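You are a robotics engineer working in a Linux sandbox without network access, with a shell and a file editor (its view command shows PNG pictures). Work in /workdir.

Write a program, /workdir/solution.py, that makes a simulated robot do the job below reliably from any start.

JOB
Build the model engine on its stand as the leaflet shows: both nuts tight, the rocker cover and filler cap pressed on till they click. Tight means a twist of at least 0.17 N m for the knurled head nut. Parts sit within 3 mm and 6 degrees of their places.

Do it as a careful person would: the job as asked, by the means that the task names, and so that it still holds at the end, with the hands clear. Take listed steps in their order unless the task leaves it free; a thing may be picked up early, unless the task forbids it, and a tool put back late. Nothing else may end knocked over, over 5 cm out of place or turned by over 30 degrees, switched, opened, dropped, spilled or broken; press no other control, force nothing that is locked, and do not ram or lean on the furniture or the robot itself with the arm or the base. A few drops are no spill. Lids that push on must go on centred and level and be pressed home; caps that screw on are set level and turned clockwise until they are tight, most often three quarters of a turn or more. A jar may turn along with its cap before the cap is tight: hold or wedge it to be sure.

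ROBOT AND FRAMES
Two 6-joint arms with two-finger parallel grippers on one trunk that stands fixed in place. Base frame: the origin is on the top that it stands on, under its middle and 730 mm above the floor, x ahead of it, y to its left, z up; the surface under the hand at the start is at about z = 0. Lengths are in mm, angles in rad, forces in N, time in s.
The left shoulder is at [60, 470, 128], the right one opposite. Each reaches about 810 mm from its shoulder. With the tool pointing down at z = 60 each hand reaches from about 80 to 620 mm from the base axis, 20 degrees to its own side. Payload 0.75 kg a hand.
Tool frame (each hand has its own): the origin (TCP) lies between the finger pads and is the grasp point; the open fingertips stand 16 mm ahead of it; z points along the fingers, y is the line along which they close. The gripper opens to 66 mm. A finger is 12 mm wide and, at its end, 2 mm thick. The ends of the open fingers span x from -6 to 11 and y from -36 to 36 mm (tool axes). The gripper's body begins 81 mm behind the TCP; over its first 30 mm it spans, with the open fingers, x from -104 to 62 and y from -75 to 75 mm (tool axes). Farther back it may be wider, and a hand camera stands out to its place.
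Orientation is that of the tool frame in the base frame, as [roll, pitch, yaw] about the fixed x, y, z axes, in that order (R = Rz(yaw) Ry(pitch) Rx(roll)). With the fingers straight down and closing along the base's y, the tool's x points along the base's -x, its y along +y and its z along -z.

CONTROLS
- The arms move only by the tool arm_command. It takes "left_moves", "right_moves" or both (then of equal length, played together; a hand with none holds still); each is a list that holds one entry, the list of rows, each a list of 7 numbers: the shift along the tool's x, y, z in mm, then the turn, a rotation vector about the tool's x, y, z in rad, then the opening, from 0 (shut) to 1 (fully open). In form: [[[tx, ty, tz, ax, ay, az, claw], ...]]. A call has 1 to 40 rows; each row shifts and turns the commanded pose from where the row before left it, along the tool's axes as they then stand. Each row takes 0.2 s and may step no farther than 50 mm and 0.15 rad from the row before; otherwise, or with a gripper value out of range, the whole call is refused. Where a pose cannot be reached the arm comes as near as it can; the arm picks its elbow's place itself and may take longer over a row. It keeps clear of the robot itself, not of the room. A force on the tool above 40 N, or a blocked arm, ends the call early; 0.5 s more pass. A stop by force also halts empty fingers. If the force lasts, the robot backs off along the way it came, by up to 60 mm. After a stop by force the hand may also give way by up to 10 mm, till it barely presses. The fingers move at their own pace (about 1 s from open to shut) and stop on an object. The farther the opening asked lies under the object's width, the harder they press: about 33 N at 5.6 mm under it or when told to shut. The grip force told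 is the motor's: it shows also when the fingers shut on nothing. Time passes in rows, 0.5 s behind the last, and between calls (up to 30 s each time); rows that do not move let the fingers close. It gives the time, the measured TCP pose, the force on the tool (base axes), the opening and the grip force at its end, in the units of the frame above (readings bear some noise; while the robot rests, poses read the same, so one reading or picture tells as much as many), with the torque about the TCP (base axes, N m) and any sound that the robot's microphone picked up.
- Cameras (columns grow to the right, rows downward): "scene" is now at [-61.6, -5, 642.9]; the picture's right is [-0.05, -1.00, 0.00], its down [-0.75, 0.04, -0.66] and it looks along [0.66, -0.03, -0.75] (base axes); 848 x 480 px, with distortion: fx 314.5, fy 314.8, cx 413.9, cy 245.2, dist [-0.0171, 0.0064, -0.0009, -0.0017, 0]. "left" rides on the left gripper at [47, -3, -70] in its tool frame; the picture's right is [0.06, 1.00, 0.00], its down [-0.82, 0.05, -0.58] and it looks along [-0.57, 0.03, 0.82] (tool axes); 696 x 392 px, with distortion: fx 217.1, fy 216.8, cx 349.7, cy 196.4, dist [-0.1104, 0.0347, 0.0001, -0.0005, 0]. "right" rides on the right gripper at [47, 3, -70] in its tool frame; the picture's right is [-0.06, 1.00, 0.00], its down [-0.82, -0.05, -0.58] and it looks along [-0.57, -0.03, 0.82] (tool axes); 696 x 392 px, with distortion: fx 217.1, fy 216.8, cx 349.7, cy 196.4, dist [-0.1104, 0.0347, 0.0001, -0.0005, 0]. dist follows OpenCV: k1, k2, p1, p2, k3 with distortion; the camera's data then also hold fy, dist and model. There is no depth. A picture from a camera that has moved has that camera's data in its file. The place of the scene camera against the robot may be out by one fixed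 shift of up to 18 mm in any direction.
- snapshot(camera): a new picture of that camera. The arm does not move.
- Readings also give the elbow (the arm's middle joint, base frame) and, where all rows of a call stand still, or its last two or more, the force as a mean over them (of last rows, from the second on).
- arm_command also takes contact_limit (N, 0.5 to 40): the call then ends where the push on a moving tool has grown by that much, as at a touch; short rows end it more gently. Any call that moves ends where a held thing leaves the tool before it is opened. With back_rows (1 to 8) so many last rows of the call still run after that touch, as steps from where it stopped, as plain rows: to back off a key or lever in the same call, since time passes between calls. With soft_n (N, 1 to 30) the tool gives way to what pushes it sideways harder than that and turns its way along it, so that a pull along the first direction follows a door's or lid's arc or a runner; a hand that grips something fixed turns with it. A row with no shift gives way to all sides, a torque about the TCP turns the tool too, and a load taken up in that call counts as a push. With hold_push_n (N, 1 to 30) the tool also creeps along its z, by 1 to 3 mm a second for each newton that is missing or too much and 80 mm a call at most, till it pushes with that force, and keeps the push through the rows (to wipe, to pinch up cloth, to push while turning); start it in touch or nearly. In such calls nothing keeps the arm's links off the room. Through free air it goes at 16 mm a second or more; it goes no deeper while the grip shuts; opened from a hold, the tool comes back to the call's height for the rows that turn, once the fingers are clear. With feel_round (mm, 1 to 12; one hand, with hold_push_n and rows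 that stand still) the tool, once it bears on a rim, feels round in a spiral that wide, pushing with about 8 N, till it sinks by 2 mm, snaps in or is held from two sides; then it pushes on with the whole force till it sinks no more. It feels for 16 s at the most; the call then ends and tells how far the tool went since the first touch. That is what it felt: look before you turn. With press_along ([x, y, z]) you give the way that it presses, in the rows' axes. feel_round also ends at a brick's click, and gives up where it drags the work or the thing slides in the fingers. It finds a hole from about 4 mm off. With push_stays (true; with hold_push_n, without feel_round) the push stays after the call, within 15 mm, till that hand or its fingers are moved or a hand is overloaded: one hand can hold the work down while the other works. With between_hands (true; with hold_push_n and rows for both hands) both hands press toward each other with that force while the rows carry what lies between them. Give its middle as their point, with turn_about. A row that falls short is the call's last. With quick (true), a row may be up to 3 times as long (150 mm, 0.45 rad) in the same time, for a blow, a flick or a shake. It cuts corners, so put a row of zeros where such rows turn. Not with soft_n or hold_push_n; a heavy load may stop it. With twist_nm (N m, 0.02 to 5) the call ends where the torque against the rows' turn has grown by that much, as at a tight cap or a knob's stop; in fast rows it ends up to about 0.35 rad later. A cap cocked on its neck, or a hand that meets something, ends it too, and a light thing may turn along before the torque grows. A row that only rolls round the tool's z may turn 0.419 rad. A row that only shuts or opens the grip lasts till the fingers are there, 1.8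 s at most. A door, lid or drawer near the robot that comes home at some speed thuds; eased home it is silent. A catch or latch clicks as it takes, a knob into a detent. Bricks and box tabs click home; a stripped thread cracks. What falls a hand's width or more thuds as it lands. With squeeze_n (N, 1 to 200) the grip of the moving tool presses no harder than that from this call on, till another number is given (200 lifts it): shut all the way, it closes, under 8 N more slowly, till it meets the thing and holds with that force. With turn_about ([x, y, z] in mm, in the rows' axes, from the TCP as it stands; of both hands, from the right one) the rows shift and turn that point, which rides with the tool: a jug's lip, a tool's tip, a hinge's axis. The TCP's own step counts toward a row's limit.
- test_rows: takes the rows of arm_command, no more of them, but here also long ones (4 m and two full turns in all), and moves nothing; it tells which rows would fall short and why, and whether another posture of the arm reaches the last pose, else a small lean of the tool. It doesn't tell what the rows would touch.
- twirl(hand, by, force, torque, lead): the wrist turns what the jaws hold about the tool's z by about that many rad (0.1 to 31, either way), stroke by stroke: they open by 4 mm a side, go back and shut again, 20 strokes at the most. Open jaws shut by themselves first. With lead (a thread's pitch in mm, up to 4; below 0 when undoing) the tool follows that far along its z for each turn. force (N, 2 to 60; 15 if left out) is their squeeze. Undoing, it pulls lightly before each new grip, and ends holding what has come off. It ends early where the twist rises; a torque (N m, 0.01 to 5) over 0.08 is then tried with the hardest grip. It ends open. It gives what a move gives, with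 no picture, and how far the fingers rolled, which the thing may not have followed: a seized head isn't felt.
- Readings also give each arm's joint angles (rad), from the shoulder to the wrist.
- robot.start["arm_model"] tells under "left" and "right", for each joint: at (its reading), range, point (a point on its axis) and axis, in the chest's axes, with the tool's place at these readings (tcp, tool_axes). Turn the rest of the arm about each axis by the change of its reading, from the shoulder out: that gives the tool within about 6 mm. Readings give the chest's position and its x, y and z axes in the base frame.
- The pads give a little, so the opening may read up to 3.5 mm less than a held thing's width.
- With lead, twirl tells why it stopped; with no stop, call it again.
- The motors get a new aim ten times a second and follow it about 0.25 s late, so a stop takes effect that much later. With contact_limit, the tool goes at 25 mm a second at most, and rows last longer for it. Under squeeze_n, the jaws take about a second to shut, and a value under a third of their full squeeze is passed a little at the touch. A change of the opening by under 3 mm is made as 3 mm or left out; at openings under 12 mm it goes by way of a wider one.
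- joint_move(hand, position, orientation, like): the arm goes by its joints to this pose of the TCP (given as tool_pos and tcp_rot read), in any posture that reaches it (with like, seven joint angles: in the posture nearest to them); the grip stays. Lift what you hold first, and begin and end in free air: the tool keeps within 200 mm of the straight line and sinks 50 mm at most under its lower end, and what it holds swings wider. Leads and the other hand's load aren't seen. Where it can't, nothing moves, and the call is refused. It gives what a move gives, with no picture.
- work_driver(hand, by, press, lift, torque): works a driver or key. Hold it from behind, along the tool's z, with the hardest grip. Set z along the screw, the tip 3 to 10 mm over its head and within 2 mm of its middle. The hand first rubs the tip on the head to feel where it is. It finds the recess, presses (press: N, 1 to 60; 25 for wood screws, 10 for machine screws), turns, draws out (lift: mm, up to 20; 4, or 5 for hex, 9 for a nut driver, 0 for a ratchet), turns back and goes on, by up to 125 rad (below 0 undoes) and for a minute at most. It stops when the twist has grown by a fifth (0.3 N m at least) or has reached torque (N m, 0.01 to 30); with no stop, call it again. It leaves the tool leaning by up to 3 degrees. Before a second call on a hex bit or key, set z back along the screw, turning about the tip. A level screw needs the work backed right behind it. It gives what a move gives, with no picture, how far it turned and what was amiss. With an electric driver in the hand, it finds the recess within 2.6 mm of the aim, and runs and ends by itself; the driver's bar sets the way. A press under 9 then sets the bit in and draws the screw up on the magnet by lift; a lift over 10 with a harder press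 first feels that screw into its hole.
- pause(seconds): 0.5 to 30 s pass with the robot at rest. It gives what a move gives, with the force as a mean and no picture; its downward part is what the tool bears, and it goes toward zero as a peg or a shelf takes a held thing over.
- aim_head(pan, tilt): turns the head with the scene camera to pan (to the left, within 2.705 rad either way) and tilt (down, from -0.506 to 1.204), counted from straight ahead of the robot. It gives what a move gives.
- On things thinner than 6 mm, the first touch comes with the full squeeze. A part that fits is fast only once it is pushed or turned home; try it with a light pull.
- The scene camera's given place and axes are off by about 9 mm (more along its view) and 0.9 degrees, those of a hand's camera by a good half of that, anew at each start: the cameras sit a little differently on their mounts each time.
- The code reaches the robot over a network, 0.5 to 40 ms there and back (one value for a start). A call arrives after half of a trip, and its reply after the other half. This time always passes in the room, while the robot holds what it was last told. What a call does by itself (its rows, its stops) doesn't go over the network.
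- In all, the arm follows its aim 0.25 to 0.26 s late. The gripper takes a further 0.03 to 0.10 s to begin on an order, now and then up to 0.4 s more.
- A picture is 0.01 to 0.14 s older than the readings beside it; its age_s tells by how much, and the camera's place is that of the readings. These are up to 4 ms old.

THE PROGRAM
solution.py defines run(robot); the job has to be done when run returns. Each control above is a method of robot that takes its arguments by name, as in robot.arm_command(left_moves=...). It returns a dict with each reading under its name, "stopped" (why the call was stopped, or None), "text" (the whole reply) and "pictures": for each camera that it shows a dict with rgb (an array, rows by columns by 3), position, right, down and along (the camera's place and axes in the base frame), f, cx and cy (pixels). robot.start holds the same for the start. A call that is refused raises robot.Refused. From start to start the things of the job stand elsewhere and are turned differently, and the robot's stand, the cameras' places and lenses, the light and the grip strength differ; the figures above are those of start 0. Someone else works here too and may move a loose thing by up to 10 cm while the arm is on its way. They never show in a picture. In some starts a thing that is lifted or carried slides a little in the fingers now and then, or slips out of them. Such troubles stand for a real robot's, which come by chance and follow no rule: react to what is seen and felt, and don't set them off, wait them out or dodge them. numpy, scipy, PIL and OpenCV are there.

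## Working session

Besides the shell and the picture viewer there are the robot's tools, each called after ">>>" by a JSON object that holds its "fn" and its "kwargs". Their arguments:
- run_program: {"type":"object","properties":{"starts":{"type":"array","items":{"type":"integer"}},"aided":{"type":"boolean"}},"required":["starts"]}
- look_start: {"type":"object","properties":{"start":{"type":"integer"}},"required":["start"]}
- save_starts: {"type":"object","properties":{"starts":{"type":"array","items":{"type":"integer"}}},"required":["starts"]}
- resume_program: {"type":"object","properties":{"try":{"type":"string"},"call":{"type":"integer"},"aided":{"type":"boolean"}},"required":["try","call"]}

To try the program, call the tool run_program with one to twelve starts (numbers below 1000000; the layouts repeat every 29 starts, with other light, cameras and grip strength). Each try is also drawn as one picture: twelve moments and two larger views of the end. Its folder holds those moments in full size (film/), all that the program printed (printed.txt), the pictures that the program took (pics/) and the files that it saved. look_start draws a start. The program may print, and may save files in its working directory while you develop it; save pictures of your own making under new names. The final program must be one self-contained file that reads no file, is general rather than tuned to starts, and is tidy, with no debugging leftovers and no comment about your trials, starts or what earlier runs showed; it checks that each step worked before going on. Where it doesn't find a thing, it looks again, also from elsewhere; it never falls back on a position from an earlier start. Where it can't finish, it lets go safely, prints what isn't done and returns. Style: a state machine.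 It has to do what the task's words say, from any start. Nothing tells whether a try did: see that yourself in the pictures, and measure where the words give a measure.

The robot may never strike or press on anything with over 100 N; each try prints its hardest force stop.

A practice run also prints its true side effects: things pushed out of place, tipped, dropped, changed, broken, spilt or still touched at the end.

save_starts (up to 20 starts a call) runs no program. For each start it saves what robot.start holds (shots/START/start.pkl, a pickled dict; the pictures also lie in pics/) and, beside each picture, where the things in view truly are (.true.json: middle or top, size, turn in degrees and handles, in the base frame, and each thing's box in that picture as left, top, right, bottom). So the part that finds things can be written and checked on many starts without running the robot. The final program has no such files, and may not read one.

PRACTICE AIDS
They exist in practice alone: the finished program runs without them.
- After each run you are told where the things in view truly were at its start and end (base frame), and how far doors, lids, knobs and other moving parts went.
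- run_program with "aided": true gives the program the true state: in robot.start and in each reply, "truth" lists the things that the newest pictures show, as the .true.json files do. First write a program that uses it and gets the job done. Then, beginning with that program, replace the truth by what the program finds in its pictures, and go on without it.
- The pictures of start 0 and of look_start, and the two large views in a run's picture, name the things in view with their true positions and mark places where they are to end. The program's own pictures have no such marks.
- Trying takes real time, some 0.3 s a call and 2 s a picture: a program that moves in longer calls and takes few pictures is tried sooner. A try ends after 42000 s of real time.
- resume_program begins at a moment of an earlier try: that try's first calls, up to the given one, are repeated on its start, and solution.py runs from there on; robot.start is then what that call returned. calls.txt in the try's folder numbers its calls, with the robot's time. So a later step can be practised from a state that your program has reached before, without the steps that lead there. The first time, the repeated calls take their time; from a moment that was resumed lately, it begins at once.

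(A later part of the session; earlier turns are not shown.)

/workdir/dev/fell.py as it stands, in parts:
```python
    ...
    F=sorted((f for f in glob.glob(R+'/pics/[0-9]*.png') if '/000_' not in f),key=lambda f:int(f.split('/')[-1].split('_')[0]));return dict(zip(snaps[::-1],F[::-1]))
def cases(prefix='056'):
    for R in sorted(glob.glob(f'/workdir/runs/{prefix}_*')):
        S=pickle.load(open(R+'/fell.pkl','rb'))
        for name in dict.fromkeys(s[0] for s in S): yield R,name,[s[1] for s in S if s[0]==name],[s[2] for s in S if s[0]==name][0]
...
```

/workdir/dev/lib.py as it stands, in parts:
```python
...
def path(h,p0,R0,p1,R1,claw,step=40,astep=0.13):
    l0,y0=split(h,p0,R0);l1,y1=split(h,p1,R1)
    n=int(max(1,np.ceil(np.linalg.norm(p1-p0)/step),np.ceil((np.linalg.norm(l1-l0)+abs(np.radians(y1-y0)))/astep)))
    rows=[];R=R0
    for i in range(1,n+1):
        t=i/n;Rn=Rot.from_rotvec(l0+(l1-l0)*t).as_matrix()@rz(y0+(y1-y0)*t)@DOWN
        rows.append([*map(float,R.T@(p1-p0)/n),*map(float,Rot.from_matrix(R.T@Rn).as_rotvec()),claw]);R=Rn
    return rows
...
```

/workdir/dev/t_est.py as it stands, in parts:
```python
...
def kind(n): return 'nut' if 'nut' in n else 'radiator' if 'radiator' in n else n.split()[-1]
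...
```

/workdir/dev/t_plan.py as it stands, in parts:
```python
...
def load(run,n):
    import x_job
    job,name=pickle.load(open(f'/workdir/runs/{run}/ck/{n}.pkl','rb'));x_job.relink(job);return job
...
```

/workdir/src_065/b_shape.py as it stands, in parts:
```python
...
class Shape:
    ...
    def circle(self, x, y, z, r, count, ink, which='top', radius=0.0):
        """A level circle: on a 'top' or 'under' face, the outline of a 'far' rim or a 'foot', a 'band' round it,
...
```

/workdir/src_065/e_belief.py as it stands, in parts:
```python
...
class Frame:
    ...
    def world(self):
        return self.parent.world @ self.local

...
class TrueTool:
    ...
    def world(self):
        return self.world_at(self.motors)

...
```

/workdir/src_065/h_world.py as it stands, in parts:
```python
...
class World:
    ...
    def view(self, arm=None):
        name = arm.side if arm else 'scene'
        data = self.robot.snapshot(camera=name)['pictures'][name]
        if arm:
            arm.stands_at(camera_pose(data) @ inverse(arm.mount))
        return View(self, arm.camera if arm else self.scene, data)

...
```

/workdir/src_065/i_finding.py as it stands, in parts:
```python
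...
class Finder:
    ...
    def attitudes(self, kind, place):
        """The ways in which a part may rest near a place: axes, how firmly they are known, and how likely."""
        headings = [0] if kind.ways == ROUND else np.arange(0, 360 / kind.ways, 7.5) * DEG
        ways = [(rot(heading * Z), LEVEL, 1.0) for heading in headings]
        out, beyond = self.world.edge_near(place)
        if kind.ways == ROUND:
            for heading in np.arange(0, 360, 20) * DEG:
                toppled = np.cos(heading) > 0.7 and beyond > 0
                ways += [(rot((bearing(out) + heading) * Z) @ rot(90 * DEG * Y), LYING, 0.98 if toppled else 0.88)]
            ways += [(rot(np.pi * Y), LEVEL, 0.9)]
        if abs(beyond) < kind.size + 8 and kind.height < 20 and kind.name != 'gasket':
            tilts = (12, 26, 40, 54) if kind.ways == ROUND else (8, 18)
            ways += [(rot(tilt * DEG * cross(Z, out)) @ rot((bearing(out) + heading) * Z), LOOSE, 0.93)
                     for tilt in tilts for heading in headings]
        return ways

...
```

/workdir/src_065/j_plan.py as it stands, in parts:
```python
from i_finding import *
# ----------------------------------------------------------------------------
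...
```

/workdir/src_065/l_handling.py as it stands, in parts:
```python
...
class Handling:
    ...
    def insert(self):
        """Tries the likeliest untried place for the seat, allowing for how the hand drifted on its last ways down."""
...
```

```bash
cd /workdir && sed -i "s/def cases(prefix='056')/def cases(prefix='066')/" dev/fell.py && time python3 dev/fell.py block head && cp /tmp/a.png /tmp/a1.png && python3 dev/fell.py radiator "rocker cover" && cat dev/x_job.py dev/stub.sh dev/sub.py
```

```text
from harness import *
from m_job import *
import harness,m_job
from mech import tname,tpose
def truth(p):
    r=REC[0];c=p.middle;ts=[t for t in r.truth if tname(t['name'])==p.name]
    me=f"me {apply(p.world,(-8*(p.name=='stand'),3.5*(p.name=='head'),p.kind.height/2))} z{p.world[2,3]:.1f} y{bearing(p.world[:3,0])/DEG:.1f} T{tilt_of(p.world)/DEG:.1f}"
    if not ts: return me
    t=min(ts,key=lambda t:length(t['centre']-c));return me+f" | true {t['centre']} {t['foot_top_z']} y{t['yaw']} T{t['tilt']}"
_look=World.look
def look(s,arm,*focus):
    v=_look(s,arm,*focus);print(f'  [{REC[0].n}] look {arm.side[0] if arm else "s"}',fits(v));return v
World.look=look
_adopt=Scout.adopt
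def adopt(s,v,b):
    p=_adopt(s,v,b);print(f'  ADOPT {p.name} {b.merit:.2f}',p.found,truth(p));return p
Scout.adopt=adopt
_insp=Scout.inspect
def inspect(s,place): print('  inspect',place.place);return _insp(s,place)
Scout.inspect=inspect
STOP=[None]
def wrapped(name):
    f=getattr(Job,name)
    def g(s):
        r=REC[0];h=s.handling
        if r.calls and r.calls[-1][1] in('snapshot','arm_command','pause','test_rows'): checkpoint((s,name))
        print(f'== [{r.n}] t={r.clock:.0f} real={time.time()-r.t0:.0f} {name.upper()}',s.steps[0][0].name if s.steps else '',truth(h.part) if h else '')
        if name=='pick': m=h.move;print(f'   move {h.part.name} {m.arm.side} cost {m.cost:.1f} mounts {m.mounts} lean {[round(180-tilt_of(e@m.grasp.tool)/DEG) for e in (m.start,m.goal)]} goal {m.goal[:3,3]} T{tilt_of(m.goal)/DEG:.0f}')
        if STOP[0] and STOP[0](s,name): print('STOPPED BY TEST');return None
        return f(s)
    g.__name__=name;setattr(Job,name,g)
for n in 'survey calibrate search choose pick drag set_down insert push screw tighten check recover finish review'.split():
    if hasattr(Job,n): wrapped(n)
def relink(job):
    K={k.name:k for k in KINDS+[STAND,BOARD,LEAFLET]};w=job.world
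    for p in w.parts+[w.stand,w.board,w.leaflet]: p.kind=K[p.name]
    for m in w.belief.members:
        if isinstance(getattr(m,'parent',None),Ground): m.parent=GROUND
    al=[(k,s) for k in KINDS for s in k.seats];job.steps=al[len(al)-len(job.steps):]
    if job.handling: job.handling.kind=job.handling.part.kind
    fresh=Job.__new__(Job)
    for k,v in getattr(Job,'DEV_DEFAULTS',{}).items(): job.__dict__.setdefault(k,v)
def body(robot,obj):
    job,name=obj or (Job(robot),'survey')
    if obj: relink(job)
    job.run(getattr(job,name))
    print('LEFT',[k.name for k,_ in job.steps],job.trouble,file=sys.__stdout__)
#!/bin/bash
# stub.sh [RUN CALL] ; env STOP='expr using job,name'
{ echo "import sys; sys.path[:0]=['/workdir/dev']"; echo "import harness,x_job"
[ -n "$STOP" ] && echo "x_job.STOP[0]=lambda job,name: $STOP"
if [ -n "$1" ]; then echo "def run(robot): harness.main(robot,x_job.body,resume=('$1',$2))"; else echo "def run(robot): harness.main(robot,x_job.body)"; fi; } > /workdir/solution.py
import re
def path(p): return '/workdir/src/'+p+'.py' if '/' not in p else p
def sub(p,a,b,n=1):
    p=path(p);s=open(p).read();assert a in s,(p,a);open(p,'w').write(s.replace(a,b) if n==0 else s.replace(a,b,n))
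def redef(p,name,new,nth=0):
    """replace a def/class (by name) with new text ('' deletes)"""
    p=path(p);L=open(p).read().split('\n');i=[i for i,l in enumerate(L) if re.match(rf'\s*(def|class) {name}\b',l)][nth];ind=len(L[i])-len(L[i].lstrip());j=i+1
    while j<len(L) and (not L[j].strip() or len(L[j])-len(L[j].lstrip())>ind): j+=1
    if new:
        while not L[j-1].strip(): j-=1
    L[i:j]=new.strip('\n').split('\n') if new else [];open(p,'w').write('\n'.join(L).rstrip('\n')+'\n')
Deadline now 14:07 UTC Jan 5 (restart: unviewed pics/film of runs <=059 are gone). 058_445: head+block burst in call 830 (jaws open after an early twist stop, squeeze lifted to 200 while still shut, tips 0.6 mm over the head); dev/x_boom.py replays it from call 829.
445 cause shown (061-063): fingertip touched the head and caught as the jaws opened; opening in 3 mm steps is harmless, squeeze limit does not help.
064: stepwise opening, clear_of_head check, deep head grasp, gasket tips on board (src_064)
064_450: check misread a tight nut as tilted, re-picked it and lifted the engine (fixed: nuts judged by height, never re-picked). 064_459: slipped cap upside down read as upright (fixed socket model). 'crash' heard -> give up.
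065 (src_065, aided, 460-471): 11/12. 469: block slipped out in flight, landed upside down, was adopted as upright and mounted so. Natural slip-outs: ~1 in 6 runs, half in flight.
real	0m0.778s
user	0m0.806s
sys	0m0.084s
```

View /tmp/a1.png

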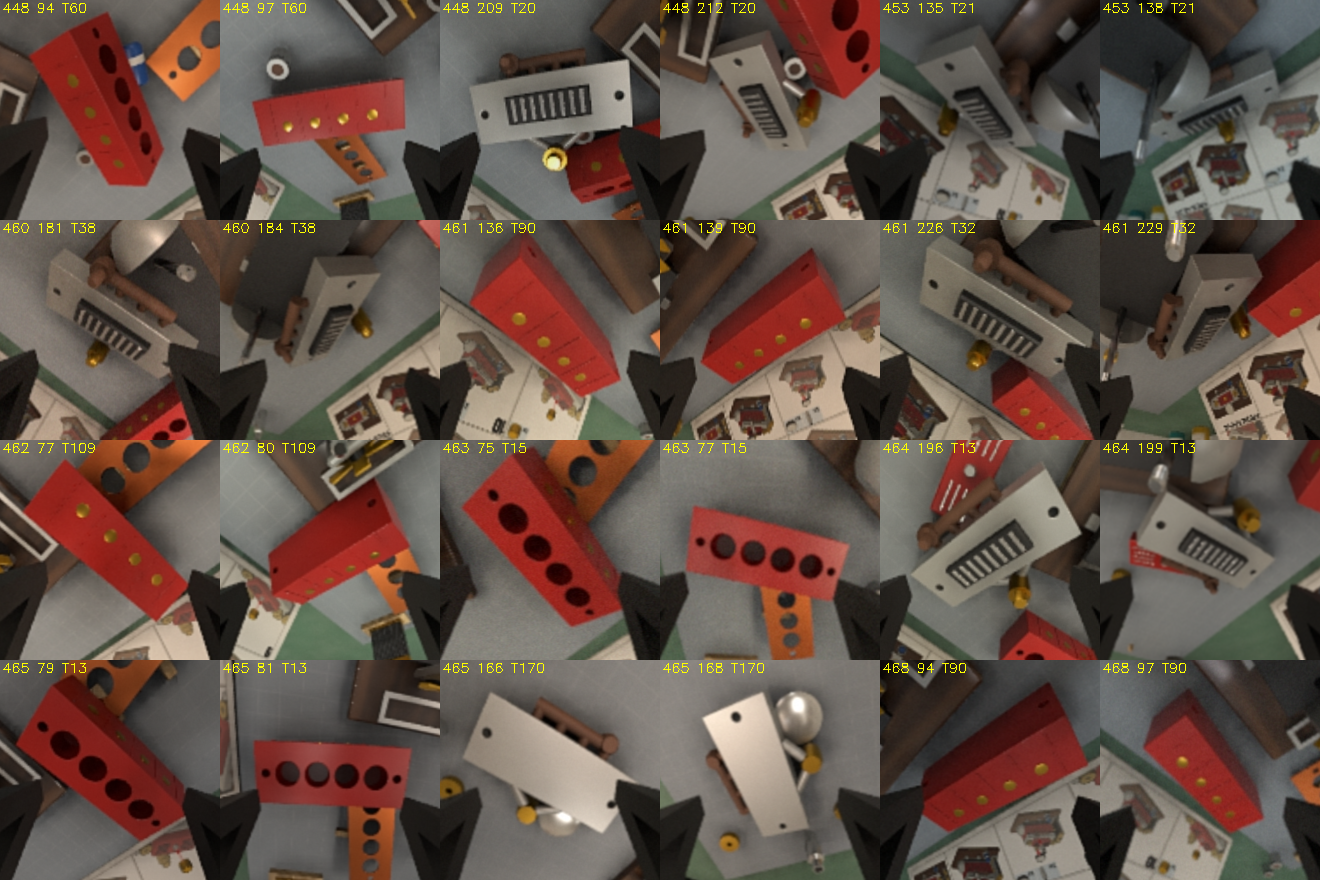

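View /tmp/a.png

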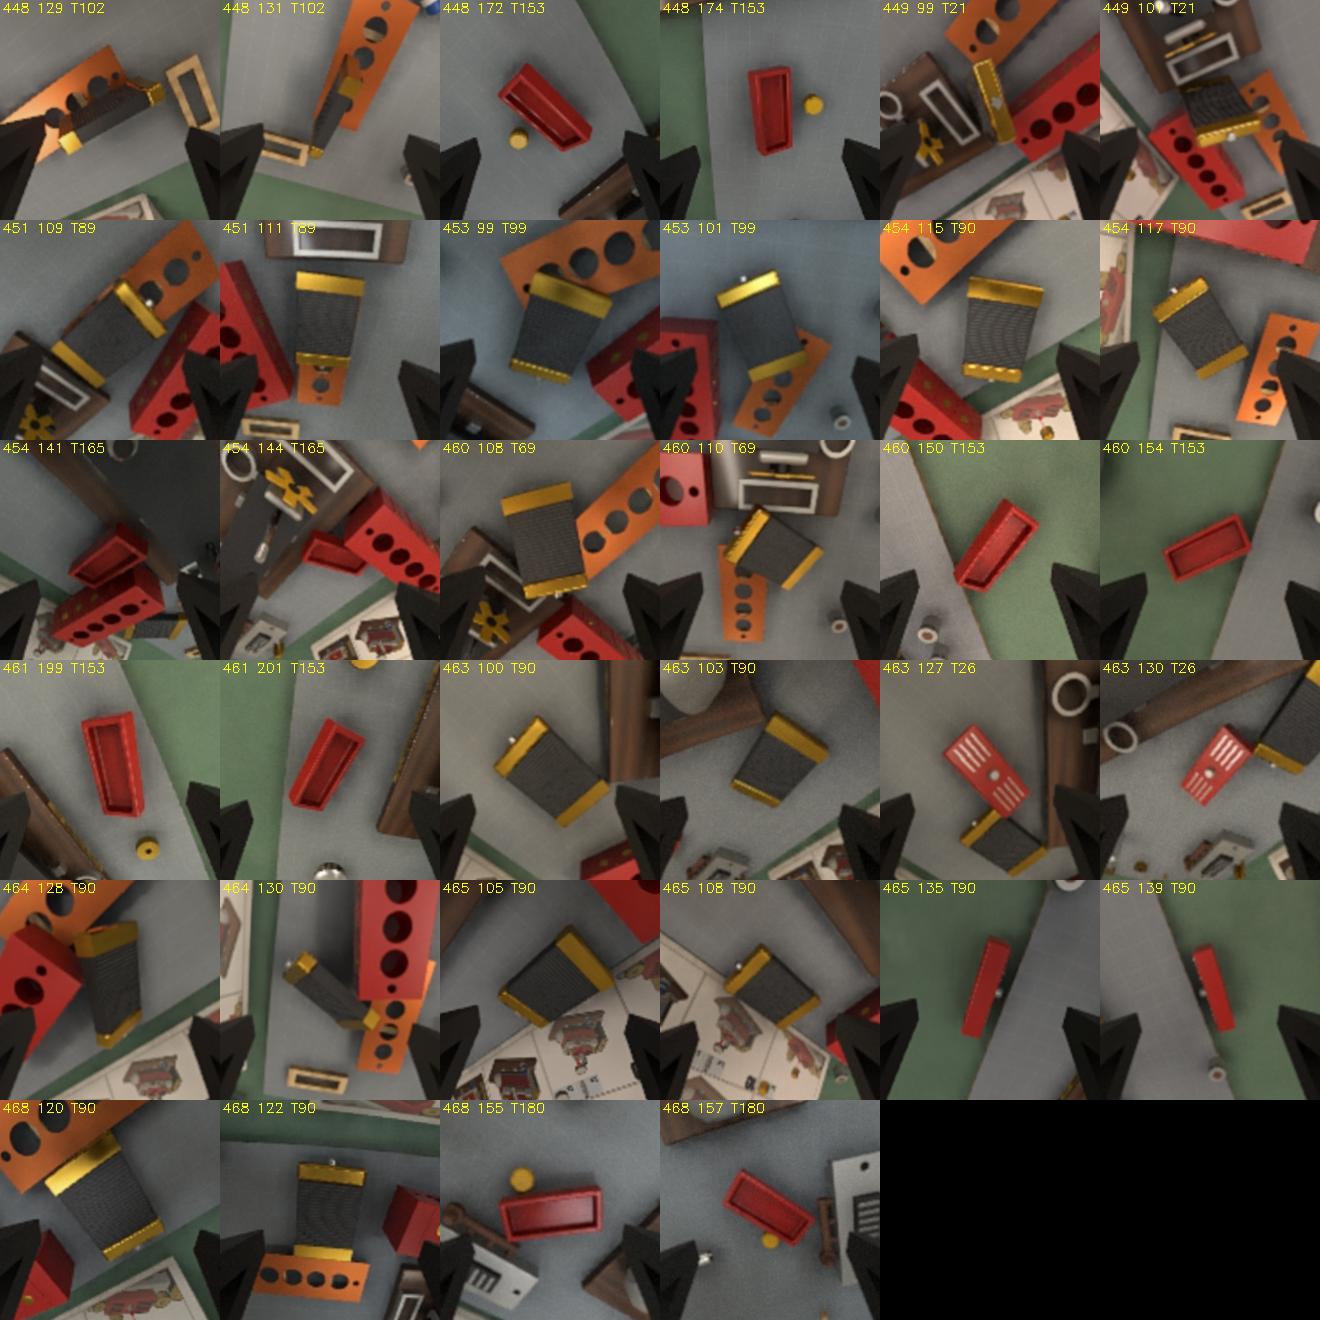

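```bash
cd /workdir && cat dev/t_insp.py dev/harness.py dev/x_drop.py dev/t_plan.py; python3 - <<'E'
import pickle,sys
sys.path[:0]=['/workdir/dev','/workdir/src']
print(pickle.load(open('/workdir/runs/066_start448/fell.pkl','rb'))[0])
E
```

```text
# t_insp.py RUN CK x y calls... : replay the judging of an inspection
from t_lie import *
run,ck,x,y,*calls=sys.argv[1:];R,job,F=views(run,int(ck),list(map(int,calls)));place=np.array([float(x),float(y),14]);G=[];S=job.scout
kinds=[k for k in KINDS if k.name=='piston'] if len(S.sought())>3 else S.sought()
for i,f in enumerate(F):
    t0=time.time();spots=[s for _,s in f.spots(20) if length(s-place)<35];spot=next((s for s in spots if length(s-place)<25),spots[0] if spots else place)
    G+=distinct(f.sight_near(kinds,spot))[:5];G=ranked([agreed(F[:i+1],g) for g in G]) if i else best_first(G)
    print(spot,[(g.kind.name,round(tilt_of(g.world)/DEG),round(bearing(g.world[:3,2])/DEG),g.middle.round(),round(float(g.merit),2)) for g in G[:4]],round(time.time()-t0,1))
import sys,pickle,time,os,traceback,glob
import numpy as np
sys.path.append('/workdir/src')
import h_world as hw
np.set_printoptions(suppress=True,linewidth=220,precision=1)
class Rec:
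    def __init__(s,robot,n=0):
        s._r=robot;s.Refused=robot.Refused;s.n=n;s.calls=[];s.views=[];s.truth=robot.start.get('truth') or [];s.start={k:v for k,v in robot.start.items() if k!='truth'};s.clock=robot.start.get('clock',0);s.t0=time.time()
    def __getattr__(s,name):
        if name.startswith('_'): raise AttributeError(name)
        def f(**k):
            s.n+=1;t0=time.time()
            try: r=dict(getattr(s._r,name)(**k))
            except s.Refused as e: print(f'  [{s.n}] REFUSED',name,e);raise
            t=r.pop('truth',None)
            if t and name=='snapshot': s.truth=t
            s.clock=r.get('clock',s.clock);s.calls.append((s.n,name,k,{a:b for a,b in r.items() if a!='pictures'},t,time.time()-t0))
            extra={a:b for a,b in r.items() if not a.startswith(('left','right','chest','head','clock','text','pictures','stopped','stops so','taken','every row'))}
            if r.get('stopped') or extra: print(f'  [{s.n}] {name}',r.get('stopped'),extra)
            return r
        return f
    def __reduce__(s): return (current,())
REC=[None]
def current(): return REC[0]
_vi=hw.View.__init__
def vi(self,world,camera,data):
    _vi(self,world,camera,data);r=REC[0]
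    if r is not None:
        flush();r.last=(r.n,'scene' if camera is world.scene else [a.side for a in world.arms if a.camera is camera][0],self)
def flush():
    r=REC[0];l=r.__dict__.pop('last',None)
    if l: r.views.append((l[0],l[1],[(p.name,f.outline.pixels.astype('f4'),getattr(f,'hits',None),f.share,f.surprise,f.relative,getattr(f,'good',None)) for p,f in l[2].fits.items() if f.count>=14],l[2].camera.world))
hw.View.__init__=vi
def fits(v): return ' '.join(f'{p.name[-6:]}:{f.count},{f.share:.2f},{f.surprise:.1f}'+('' if getattr(f,'good',1) else '!') for p,f in v.fits.items() if f.count>=14)
def checkpoint(obj): os.makedirs('ck',exist_ok=True);pickle.dump(obj,open(f'ck/{REC[0].n}.pkl','wb'))
def main(robot,body,resume=None):
    sys.stdout=open('log.txt','w',buffering=1);r=REC[0]=Rec(robot,resume[1] if resume else 0)
    try: body(r,pickle.load(open(f'/workdir/runs/{resume[0]}/ck/{resume[1]}.pkl','rb')) if resume else None)
    except Exception: traceback.print_exc(file=sys.stdout);print('CRASH',file=sys.__stdout__)
    flush();pickle.dump((r.calls,r.views),open('rec.pkl','wb'));print('END',r.n,r.clock,round(time.time()-r.t0),round(time.process_time()))
from x_job import *
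import x_job
DONE=set();WHAT=['gasket']
_carry=Handling.carry
def carry(h):
    if h.kind.name in WHAT and h.kind.name not in DONE:
        DONE.add(h.kind.name);arm=h.arm;w=h.world
        rng=np.random.default_rng(int(os.getcwd().split('start')[-1])+len(DONE));u=rng.uniform(0.2,1.35)
        pts=np.vstack([hand_points(round(arm.width)),apply(h.part.local,h.kind.shape.filling(10))])
        way=air_way(arm,Relief(w,h.part),h.over_seat(h.kind.depth+30),pts)
        if u<1: rows=arm.rows_to(arm.aims_for(way[:int(len(way)*u)+1]))
        else:
            arm.follow(way,1);rows=arm.rows_to(arm.aims_for(arm.straight_way(lifted(arm,pose(rng.uniform(-55,55)*h.seat[:3,1])@h.over_seat(h.kind.depth+22)),25)))
        arm.opening=h.kind.width+8;rows[-1][6]=arm.claw;arm.play(rows+[[0.]*6+[arm.claw]]);arm.jaws(0);w.view(None);print('DROPPED',round(u,2),truth(h.part));raise Stopped('injected drop')
    return _carry(h)
Handling.carry=carry
from col import *
from m_job import *
import json
def may_go(s,T):
    W=apply(T,hand_points(66))-s.linkage.shoulder*Y;W[:,1]=abs(W[:,1])
    return min(length(np.maximum(W-(114,40,43),0)).min()-59.6,np.hypot(np.maximum(length(W[:,:2]-(38,0))-52,0),np.maximum(W[:,2]-128,0)).min()-12)>4
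Arm.may_go=may_go
def load(run,n):
    import x_job
    job,name=pickle.load(open(f'/workdir/runs/{run}/ck/{n}.pkl','rb'));x_job.relink(job);return job
def true_world(s):
    st=pickle.load(open(f'shots/{s}/start.pkl','rb'));T={}
    class F: start=st
    for c in('scene','left','right'):
        try: T.update({(t['name'],tuple(t['centre'])):t for t in json.load(open(f'shots/{s}/pics/000_{c}.true.json'))['things']})
        except FileNotFoundError: pass
    w=World(F)
    for a in w.arms: a.stands_at(PARKED[a.side])
    g=tpose([t for t in T.values() if tname(t['name'])=='gasket'][0]);w.board.local=pose(g[:3,3]*(1,1,0),g[:3,:3])@spin(90*DEG)@pose((-30,-212,0));w.leaflet.put(w.board,pose((178,0,0)),spread(1,1))
    for t in T.values():
        k=tname(t['name'])
        if not k: continue
        p=next(p for p in [w.stand]+w.parts if p.name==k and not p.found);P=tpose(t)
        if t['tilt']>(.5 if k=='stand' else 3):
            out,_=w.edge_near(np.array(t['centre']));A=rot(t['tilt']*DEG*cross(Z,out))@rot(t['yaw']*DEG*Z);P=pose(t['centre'],A)@pose(-p.kind.height/2*Z)
        p.put(GROUND,P,spread(1,1));p.found=True
    return w
if __name__=='__main__':
  for r in sys.argv[1:]:
    w=true_world(r);o=[]
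    for i in range(4):
        t0=time.time();m=StandPlanner(w).next_move(.8+.1*sum("stand" in x for x in o))
        if not m.arm: break
        o.append(f'MOVE {m.part.name} {time.time()-t0:.0f}s {m.arm.side} {m.cost:.1f} {(m.goal-m.start)[:2,3]} {twist_of(inverse(m.start)@m.goal)[5]/DEG:.0f}');m.part.local=m.goal
    for k in KINDS:
        for seat in k.seats:
            ps=sorted([p for p in w.parts if p.kind is k and p.found and not p.mounted],key=lambda part: (round(tilt_of(part.world)), part.middle[0]))
            p=(ps or [p for p in w.parts if p.kind is k and not p.mounted])[0];S=w.named(k.host).world@pose(seat);d=[]
            for i in range(4*bool(ps)):
                T0=tilt_of(p.world)/DEG;m=Planner(w,p,S).next_move()
                if not m.arm: d.append('NO');break
                if not m.mounts or m.cost>2.9 or i: d.append(f'T{T0:.0f}'*int(T0>3)+f'{m.arm.side[0]}{m.cost:.1f}/'+','.join(str(round(180-tilt_of(e@m.grasp.tool)/DEG)) for e in (m.start,m.goal)[m.mounts:]))
                if m.mounts: break
                p.local=m.goal if tilt_of(m.goal)>.7 else pose((*m.goal[:2,3],9))@spin(bearing(m.goal[:3,0]))
            if d: o.append(k.name[-5:]+':'+'>'.join(d))
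            p.put(w.named(k.host),pose(seat),spread(1,1));p.mounted=p.found=True
            if k.name=='piston':
                a,ax,tip=piston_push(w,S@pose(25*Z))
                if not a or ax[2,2]>-.99: o.append('push'+('12' if a else 'NO'))
    print(r,*o,flush=True)
('block', 92, {'name': 'model engine block', 'centre': [361.0, 57.0, 42.0], 'size': [130.0, 52.0, 42.0], 'yaw': -23.0, 'tilt': 60, 'foot_top_z': [9.0, 75.0]})
```

```bash
cd /workdir && sed -i 's/^cv2.setNumThreads(1)/cv2.setNumThreads(1);x_job.truth=lambda p:""/' dev/t_fell.py && time python3 dev/t_fell.py bloc head
```

```text
448 block T60 [9.0, 75.0] -> True T60 z 10 76 err [-1. -1.  1.] views 2 8s  [(60, 0.71), (120, 0.63), (137, 0.35), (163, 0.14)]  [(60, 0.78), (59, 0.73), (123, 0.52), (124, 0.52)]
448 head T20 [2.0, 82.0] -> True T19 z 9 75 err [-1. -2. -6.] views 2 18s  [(20, 0.69), (161, 0.31), (0, 0.14)]  [(19, 0.65), (19, 0.65), (21, 0.54), (161, 0.26)]
449 block T0 [9.0, 51.0] -> True T0 z 9 51 err [-6.  2.  0.] views 1 4s  [(0, 0.86), (179, 0.48), (97, 0.17)]
451 block T0 [9.0, 51.0] -> True T0 z 9 51 err [ 4. -4.  0.] views 1 2s  [(0, 0.82), (179, 0.53)]
451 head T0 [9.0, 47.0] -> True T0 z 8 47 err [ 2. -0. -6.] views 1 9s  [(0, 0.79)]
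453 head T21 [-9.0, 76.0] -> True T21 z 0 60 err [ 1. -0. -4.] views 2 21s  [(20, 0.56), (0, 0.18), (122, 0.16), (72, 0.14)]  [(21, 0.47), (21, 0.47), (132, 0.18), (130, 0.18)]
454 block T0 [9.0, 51.0] -> True T0 z 9 51 err [ 9.  2. -0.] views 1 4s  [(0, 0.86), (180, 0.49), (68, 0.22), (110, 0.15)]
454 head T0 [9.0, 47.0] -> True T0 z 9 47 err [ 8.  6. -5.] views 1 9s  [(0, 0.73), (160, 0.22)]
460 block T5 [9.0, 63.0] -> True T4 z 9 61 err [-4.  4. -1.] views 1 5s  [(0, 0.91), (5, 0.82), (175, 0.55), (68, 0.25)]
460 head T38 [-7.0, 107.0] -> True T38 z 10 81 err [-8.  1. -2.] views 2 18s  [(38, 0.53), (143, 0.2), (160, 0.17), (48, 0.1)]  [(38, 0.53), (38, 0.53), (142, 0.21), (120, 0.14)]
461 block T90 [9.0, 61.0] -> True T90 z 9 62 err [-7.  3.  1.] views 2 9s  [(90, 0.8), (76, 0.33), (168, 0.33), (123, 0.31)]  [(90, 0.77), (90, 0.77), (90, 0.54), (177, 0.41)]
461 head T32 [-5.0, 98.0] -> True T32 z 10 74 err [-12.   1.  -2.] views 2 16s  [(31, 0.61), (0, 0.09), (0, 0.09), (0, 0.08)]  [(32, 0.55), (31, 0.38), (126, 0.12), (136, 0.12)]
462 block T109 [9.0, 76.0] -> True T109 z 9 76 err [-1.  1. -0.] views 2 9s  [(108, 0.86), (72, 0.85), (158, 0.49), (97, 0.41)]  [(109, 0.79), (109, 0.79), (71, 0.63), (169, 0.39)]
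463 block T15 [9.0, 63.0] -> True T15 z 9 64 err [2. 5. 0.] views 2 8s  [(15, 0.75), (165, 0.47), (0, 0.24), (106, 0.14)]  [(16, 0.77), (15, 0.77), (164, 0.49), (164, 0.49)]
463 head T8 [9.0, 64.0] -> True T0 z 10 48 err [  0.   2. -12.] views 1 9s  [(0, 0.7), (8, 0.63), (171, 0.26), (0, 0.24)]
464 block T5 [9.0, 63.0] -> True T0 z 10 53 err [ 3.  2. -5.] views 1 2s  [(0, 0.86), (6, 0.79), (175, 0.49)]
464 head T13 [5.0, 80.0] -> True T14 z 9 60 err [ 3.  1. -4.] views 2 14s  [(13, 0.64), (0, 0.3), (167, 0.25)]  [(14, 0.64), (14, 0.64), (167, 0.25), (165, 0.18)]
465 block T13 [9.0, 62.0] -> True T0 z 9 51 err [-1. -2. -5.] views 1 5s  [(0, 0.81), (13, 0.77), (167, 0.46), (0, 0.25)]
465 head T170 [-9.0, 54.0] -> True T170 z 8 48 err [-5. -1.  3.] views 2 15s  [(168, 0.48), (9, 0.3), (0, 0.17)]  [(169, 0.43), (169, 0.43), (3, 0.31), (3, 0.3)]
468 block T90 [9.0, 61.0] -> True T91 z 7 60 err [-0.  4. -1.] views 2 11s  [(90, 0.74), (165, 0.49), (152, 0.48), (119, 0.47)]  [(90, 0.71), (90, 0.71), (72, 0.63), (168, 0.4)]
468 head T0 [9.0, 47.0] -> True T0 z 9 47 err [-2.  5. -5.] views 1 9s  [(0, 0.76), (0, 0.32), (178, 0.32), (165, 0.13)]
real	1m45.440s
user	3m24.558s
sys	0m0.462s
```

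View /tmp/a.png

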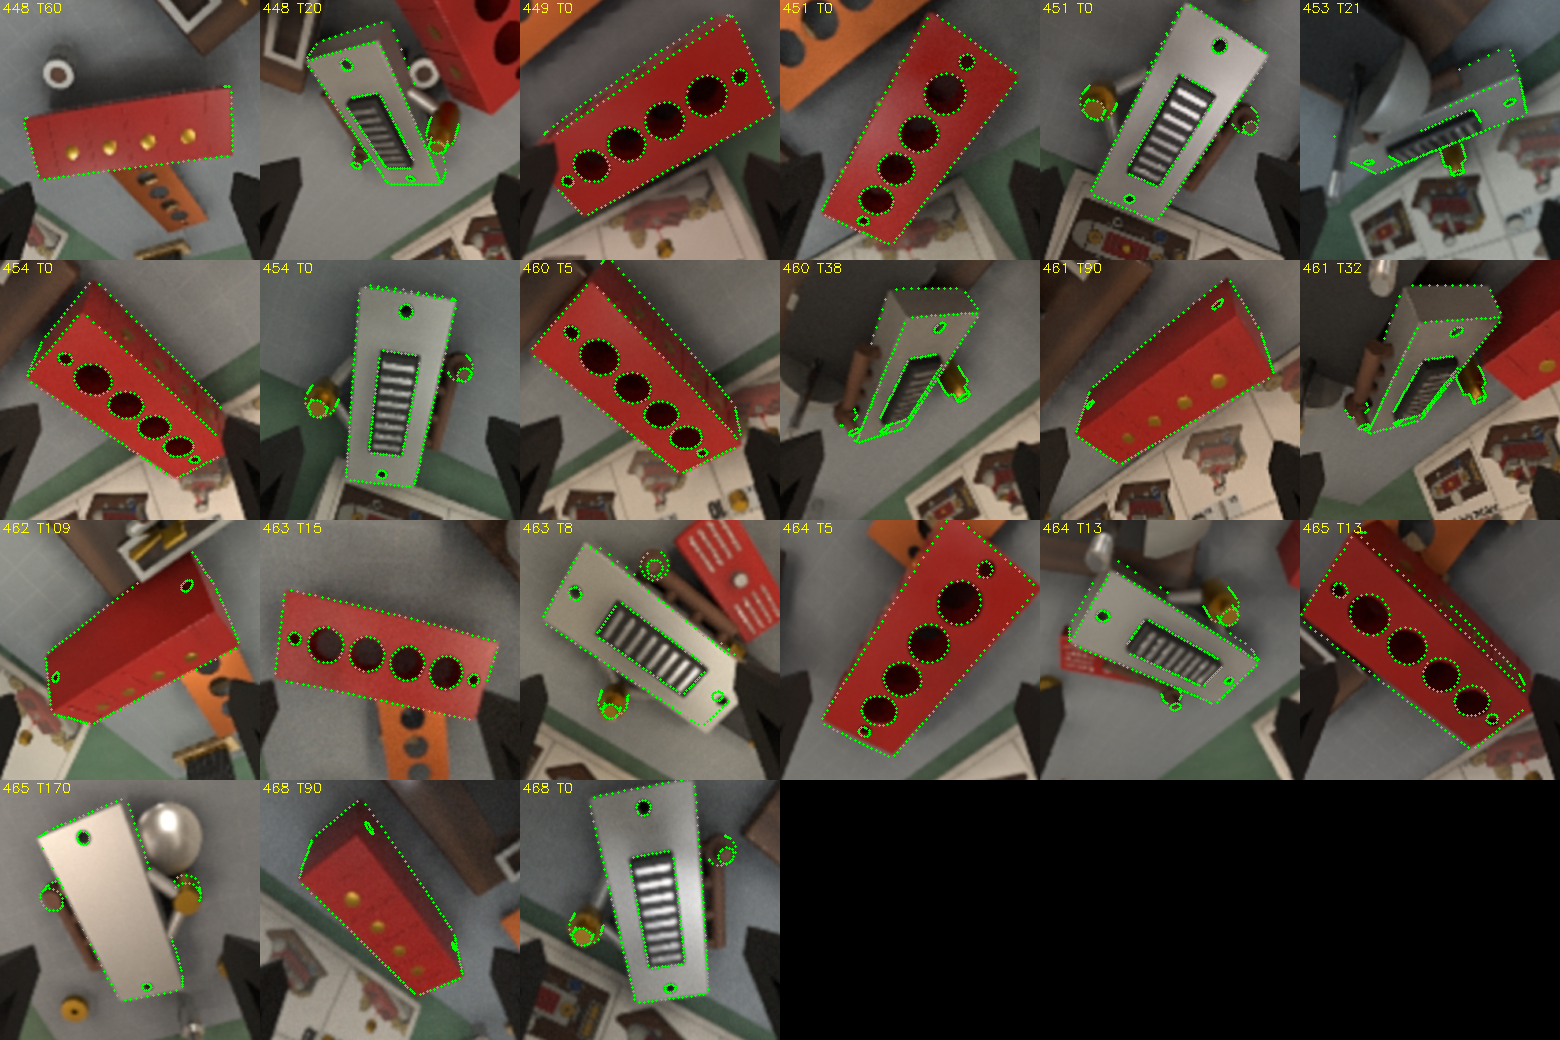

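```bash
cd /workdir && cat > /tmp/e.py <<'E'
import sys;sys.path.insert(0,'/workdir/dev');from sub import *
sub('i_finding','''        elif kind is not STAND and self.view.camera is not self.world.scene:
            tilts = np.array((-60, -30, 0, 30, 60) + (-150, -120, -90, 90, 120, 150, 180) * (not kind.thin)) * DEG
            ways += [(rot(heading * Z) @ rot(tilt * axis), TUMBLED, 0.9)
                     for heading in headings for tilt in tilts for axis in (X, Y)]
''','')
sub('i_finding','''        ways = [(rot(heading * Z), LEVEL, 1.0) for heading in headings]
''','''        if kind.ways != ROUND and kind is not STAND and self.view.camera is not self.world.scene:
            tilts = [rot(tilt * DEG * axis) for tilt in (-150, -120, -90, -60, -30, 30, 60, 90, 120, 150)
                     for axis in (X, Y)] + [np.eye(3), DOWN]
            return [(rot(heading * Z) @ tilt, TUMBLED, 1.0)
                    for heading in headings for tilt in tilts if tilt[2, 2] > 0.3 or not kind.thin]
        ways = [(rot(heading * Z), LEVEL, 1.0) for heading in headings]
''')
sub('c_kit',"s.circle(0, 44, 13, 9.4, 24, YELLOW, 'under')","s.circle(0, 44, 8, 8, 24, YELLOW, 'under')")
E
python3 /tmp/e.py; time python3 dev/t_fell.py radi rock head465 bloc465 head463
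```

```text
448 radiator T102 [8.0, 82.0] -> True T105 z 7 84 err [-1. -0.  0.] views 2 10s  [(73, 0.53), (103, 0.52), (149, 0.47), (152, 0.44)]  [(105, 0.53), (156, 0.41), (79, 0.37), (149, 0.36)]
448 rocker cover T153 [3.0, 40.0] -> True T156 z 7 40 err [ 2. -1.  3.] views 2 10s  [(157, 0.79), (26, 0.67), (66, 0.49), (9, 0.48)]  [(156, 0.76), (156, 0.76), (26, 0.63), (26, 0.63)]
449 radiator T21 [8.0, 109.0] -> True T23 z 4 102 err [-6.  2. -5.] views 2 10s  [(24, 0.91), (18, 0.89), (159, 0.67), (153, 0.59)]  [(23, 0.8), (23, 0.8), (23, 0.66), (158, 0.65)]
451 radiator T89 [19.0, 34.0] -> True T95 z 11 36 err [ 2. -5. -4.] views 3 17s  [(90, 0.53), (92, 0.47), (108, 0.36), (104, 0.27)]  [(93, 0.58), (93, 0.57), (93, 0.57), (94, 0.54)]  [(95, 0.57), (95, 0.55), (95, 0.54), (89, 0.53)]
451 rocker cover T0 [9.0, 33.0] -> True T5 z 5 32 err [ 0. -3. -4.] views 2 7s  [(3, 0.9), (34, 0.59)]  [(5, 0.87), (5, 0.87), (67, 0.65), (33, 0.61)]
453 radiator T99 [8.0, 36.0] -> True T119 z -6 47 err [ 6. -2. -2.] views 2 8s  [(102, 0.7), (77, 0.47), (137, 0.21)]  [(117, 0.62), (119, 0.61), (88, 0.39), (88, 0.38)]
454 radiator T90 [9.0, 23.0] -> True T90 z 9 23 err [6. 6. 0.] views 3 13s  [(96, 0.72), (86, 0.63), (148, 0.34), (145, 0.18)]  [(89, 0.7), (89, 0.69), (94, 0.68), (94, 0.67)]  [(90, 0.69), (90, 0.69), (90, 0.69), (91, 0.68)]
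454 rocker cover T165 [2.0, 46.0] -> True T167 z 10 45 err [10.  3.  3.] views 2 10s  [(166, 0.81), (14, 0.62), (24, 0.41), (28, 0.39)]  [(167, 0.74), (167, 0.74), (15, 0.58), (15, 0.57)]
460 radiator T69 [8.0, 55.0] -> True T72 z 1 42 err [ -4.   6. -10.] views 2 9s  [(83, 0.71), (117, 0.59)]  [(73, 0.64), (73, 0.63), (112, 0.57), (112, 0.56)]
460 rocker cover T153 [-6.0, 31.0] -> True T154 z 2 36 err [-3.  1.  7.] views 2 10s  [(159, 0.74), (27, 0.69), (13, 0.56), (31, 0.53)]  [(158, 0.77), (158, 0.74), (26, 0.66), (24, 0.65)]
461 radiator T0 [9.0, 99.0] -> True T1 z 9 100 err [-6.  2.  1.] views 2 10s  [(50, 0.51), (3, 0.5), (12, 0.46), (47, 0.41)]  [(1, 0.64), (1, 0.63), (1, 0.6), (38, 0.52)]
461 rocker cover T153 [3.0, 40.0] -> True T157 z 6 39 err [-5. -0.  1.] views 2 9s  [(156, 0.76), (26, 0.64)]  [(156, 0.77), (157, 0.77), (27, 0.64), (26, 0.64)]
463 radiator T90 [9.0, 23.0] -> True T90 z 6 21 err [ 4.  6. -2.] views 3 15s  [(92, 0.68), (95, 0.5), (115, 0.48), (93, 0.41)]  [(86, 0.61), (94, 0.59), (94, 0.59), (94, 0.57)]  [(90, 0.66), (90, 0.66), (90, 0.66), (90, 0.65)]
463 rocker cover T26 [9.0, 45.0] -> True T25 z 7 45 err [ 3. -0. -1.] views 2 9s  [(22, 0.84), (55, 0.55), (14, 0.54)]  [(25, 0.84), (25, 0.84), (27, 0.82), (26, 0.69)]
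463 head T8 [9.0, 64.0] -> True T8 z 9 56 err [-1.  4. -5.] views 2 20s  [(8, 0.7), (172, 0.34), (161, 0.2), (148, 0.18)]  [(8, 0.71), (8, 0.71), (170, 0.29), (170, 0.27)]
464 radiator T90 [9.0, 63.0] -> True T90 z 5 59 err [ 1.  7. -4.] views 2 11s  [(92, 0.66), (88, 0.54), (135, 0.22), (47, 0.21)]  [(90, 0.66), (90, 0.51), (172, 0.25), (157, 0.19)]
464 rocker cover T0 [9.0, 33.0] -> True T33 z 1 36 err [ 5.  3. -2.] views 2 5s  [(3, 0.89), (42, 0.33)]  [(33, 0.78), (4, 0.71), (4, 0.71), (65, 0.53)]
465 block T13 [9.0, 62.0] -> True T13 z 10 63 err [-2.  2.  1.] views 2 10s  [(13, 0.86), (167, 0.52), (94, 0.24), (146, 0.23)]  [(13, 0.88), (13, 0.88), (167, 0.55), (167, 0.55)]
465 radiator T90 [9.0, 23.0] -> True T91 z 4 22 err [ 1.  5. -3.] views 2 8s  [(93, 0.73), (88, 0.54)]  [(91, 0.68), (91, 0.67), (90, 0.57), (90, 0.57)]
465 rocker cover T90 [0.0, 34.0] -> True T84 z -0 42 err [-4. -2.  4.] views 2 10s  [(84, 0.84), (91, 0.79), (98, 0.49), (91, 0.36)]  [(84, 0.87), (84, 0.86), (91, 0.76), (91, 0.76)]
465 head T170 [-9.0, 54.0] -> True T169 z 5 47 err [-5. -1.  2.] views 2 14s  [(166, 0.6), (9, 0.33), (160, 0.1)]  [(168, 0.51), (168, 0.51), (1, 0.35), (2, 0.34)]
468 radiator T90 [9.0, 23.0] -> True T91 z 3 19 err [-5.  3. -5.] views 2 7s  [(96, 0.7), (85, 0.59), (51, 0.18)]  [(91, 0.61), (91, 0.61), (87, 0.54), (87, 0.54)]
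468 rocker cover T180 [9.0, 33.0] -> True T174 z 12 37 err [0. 2. 6.] views 2 9s  [(173, 0.77), (3, 0.61), (31, 0.52), (149, 0.44)]  [(174, 0.8), (174, 0.79), (170, 0.61), (153, 0.59)]
real	2m5.275s
user	3m59.810s
sys	0m0.730s
```

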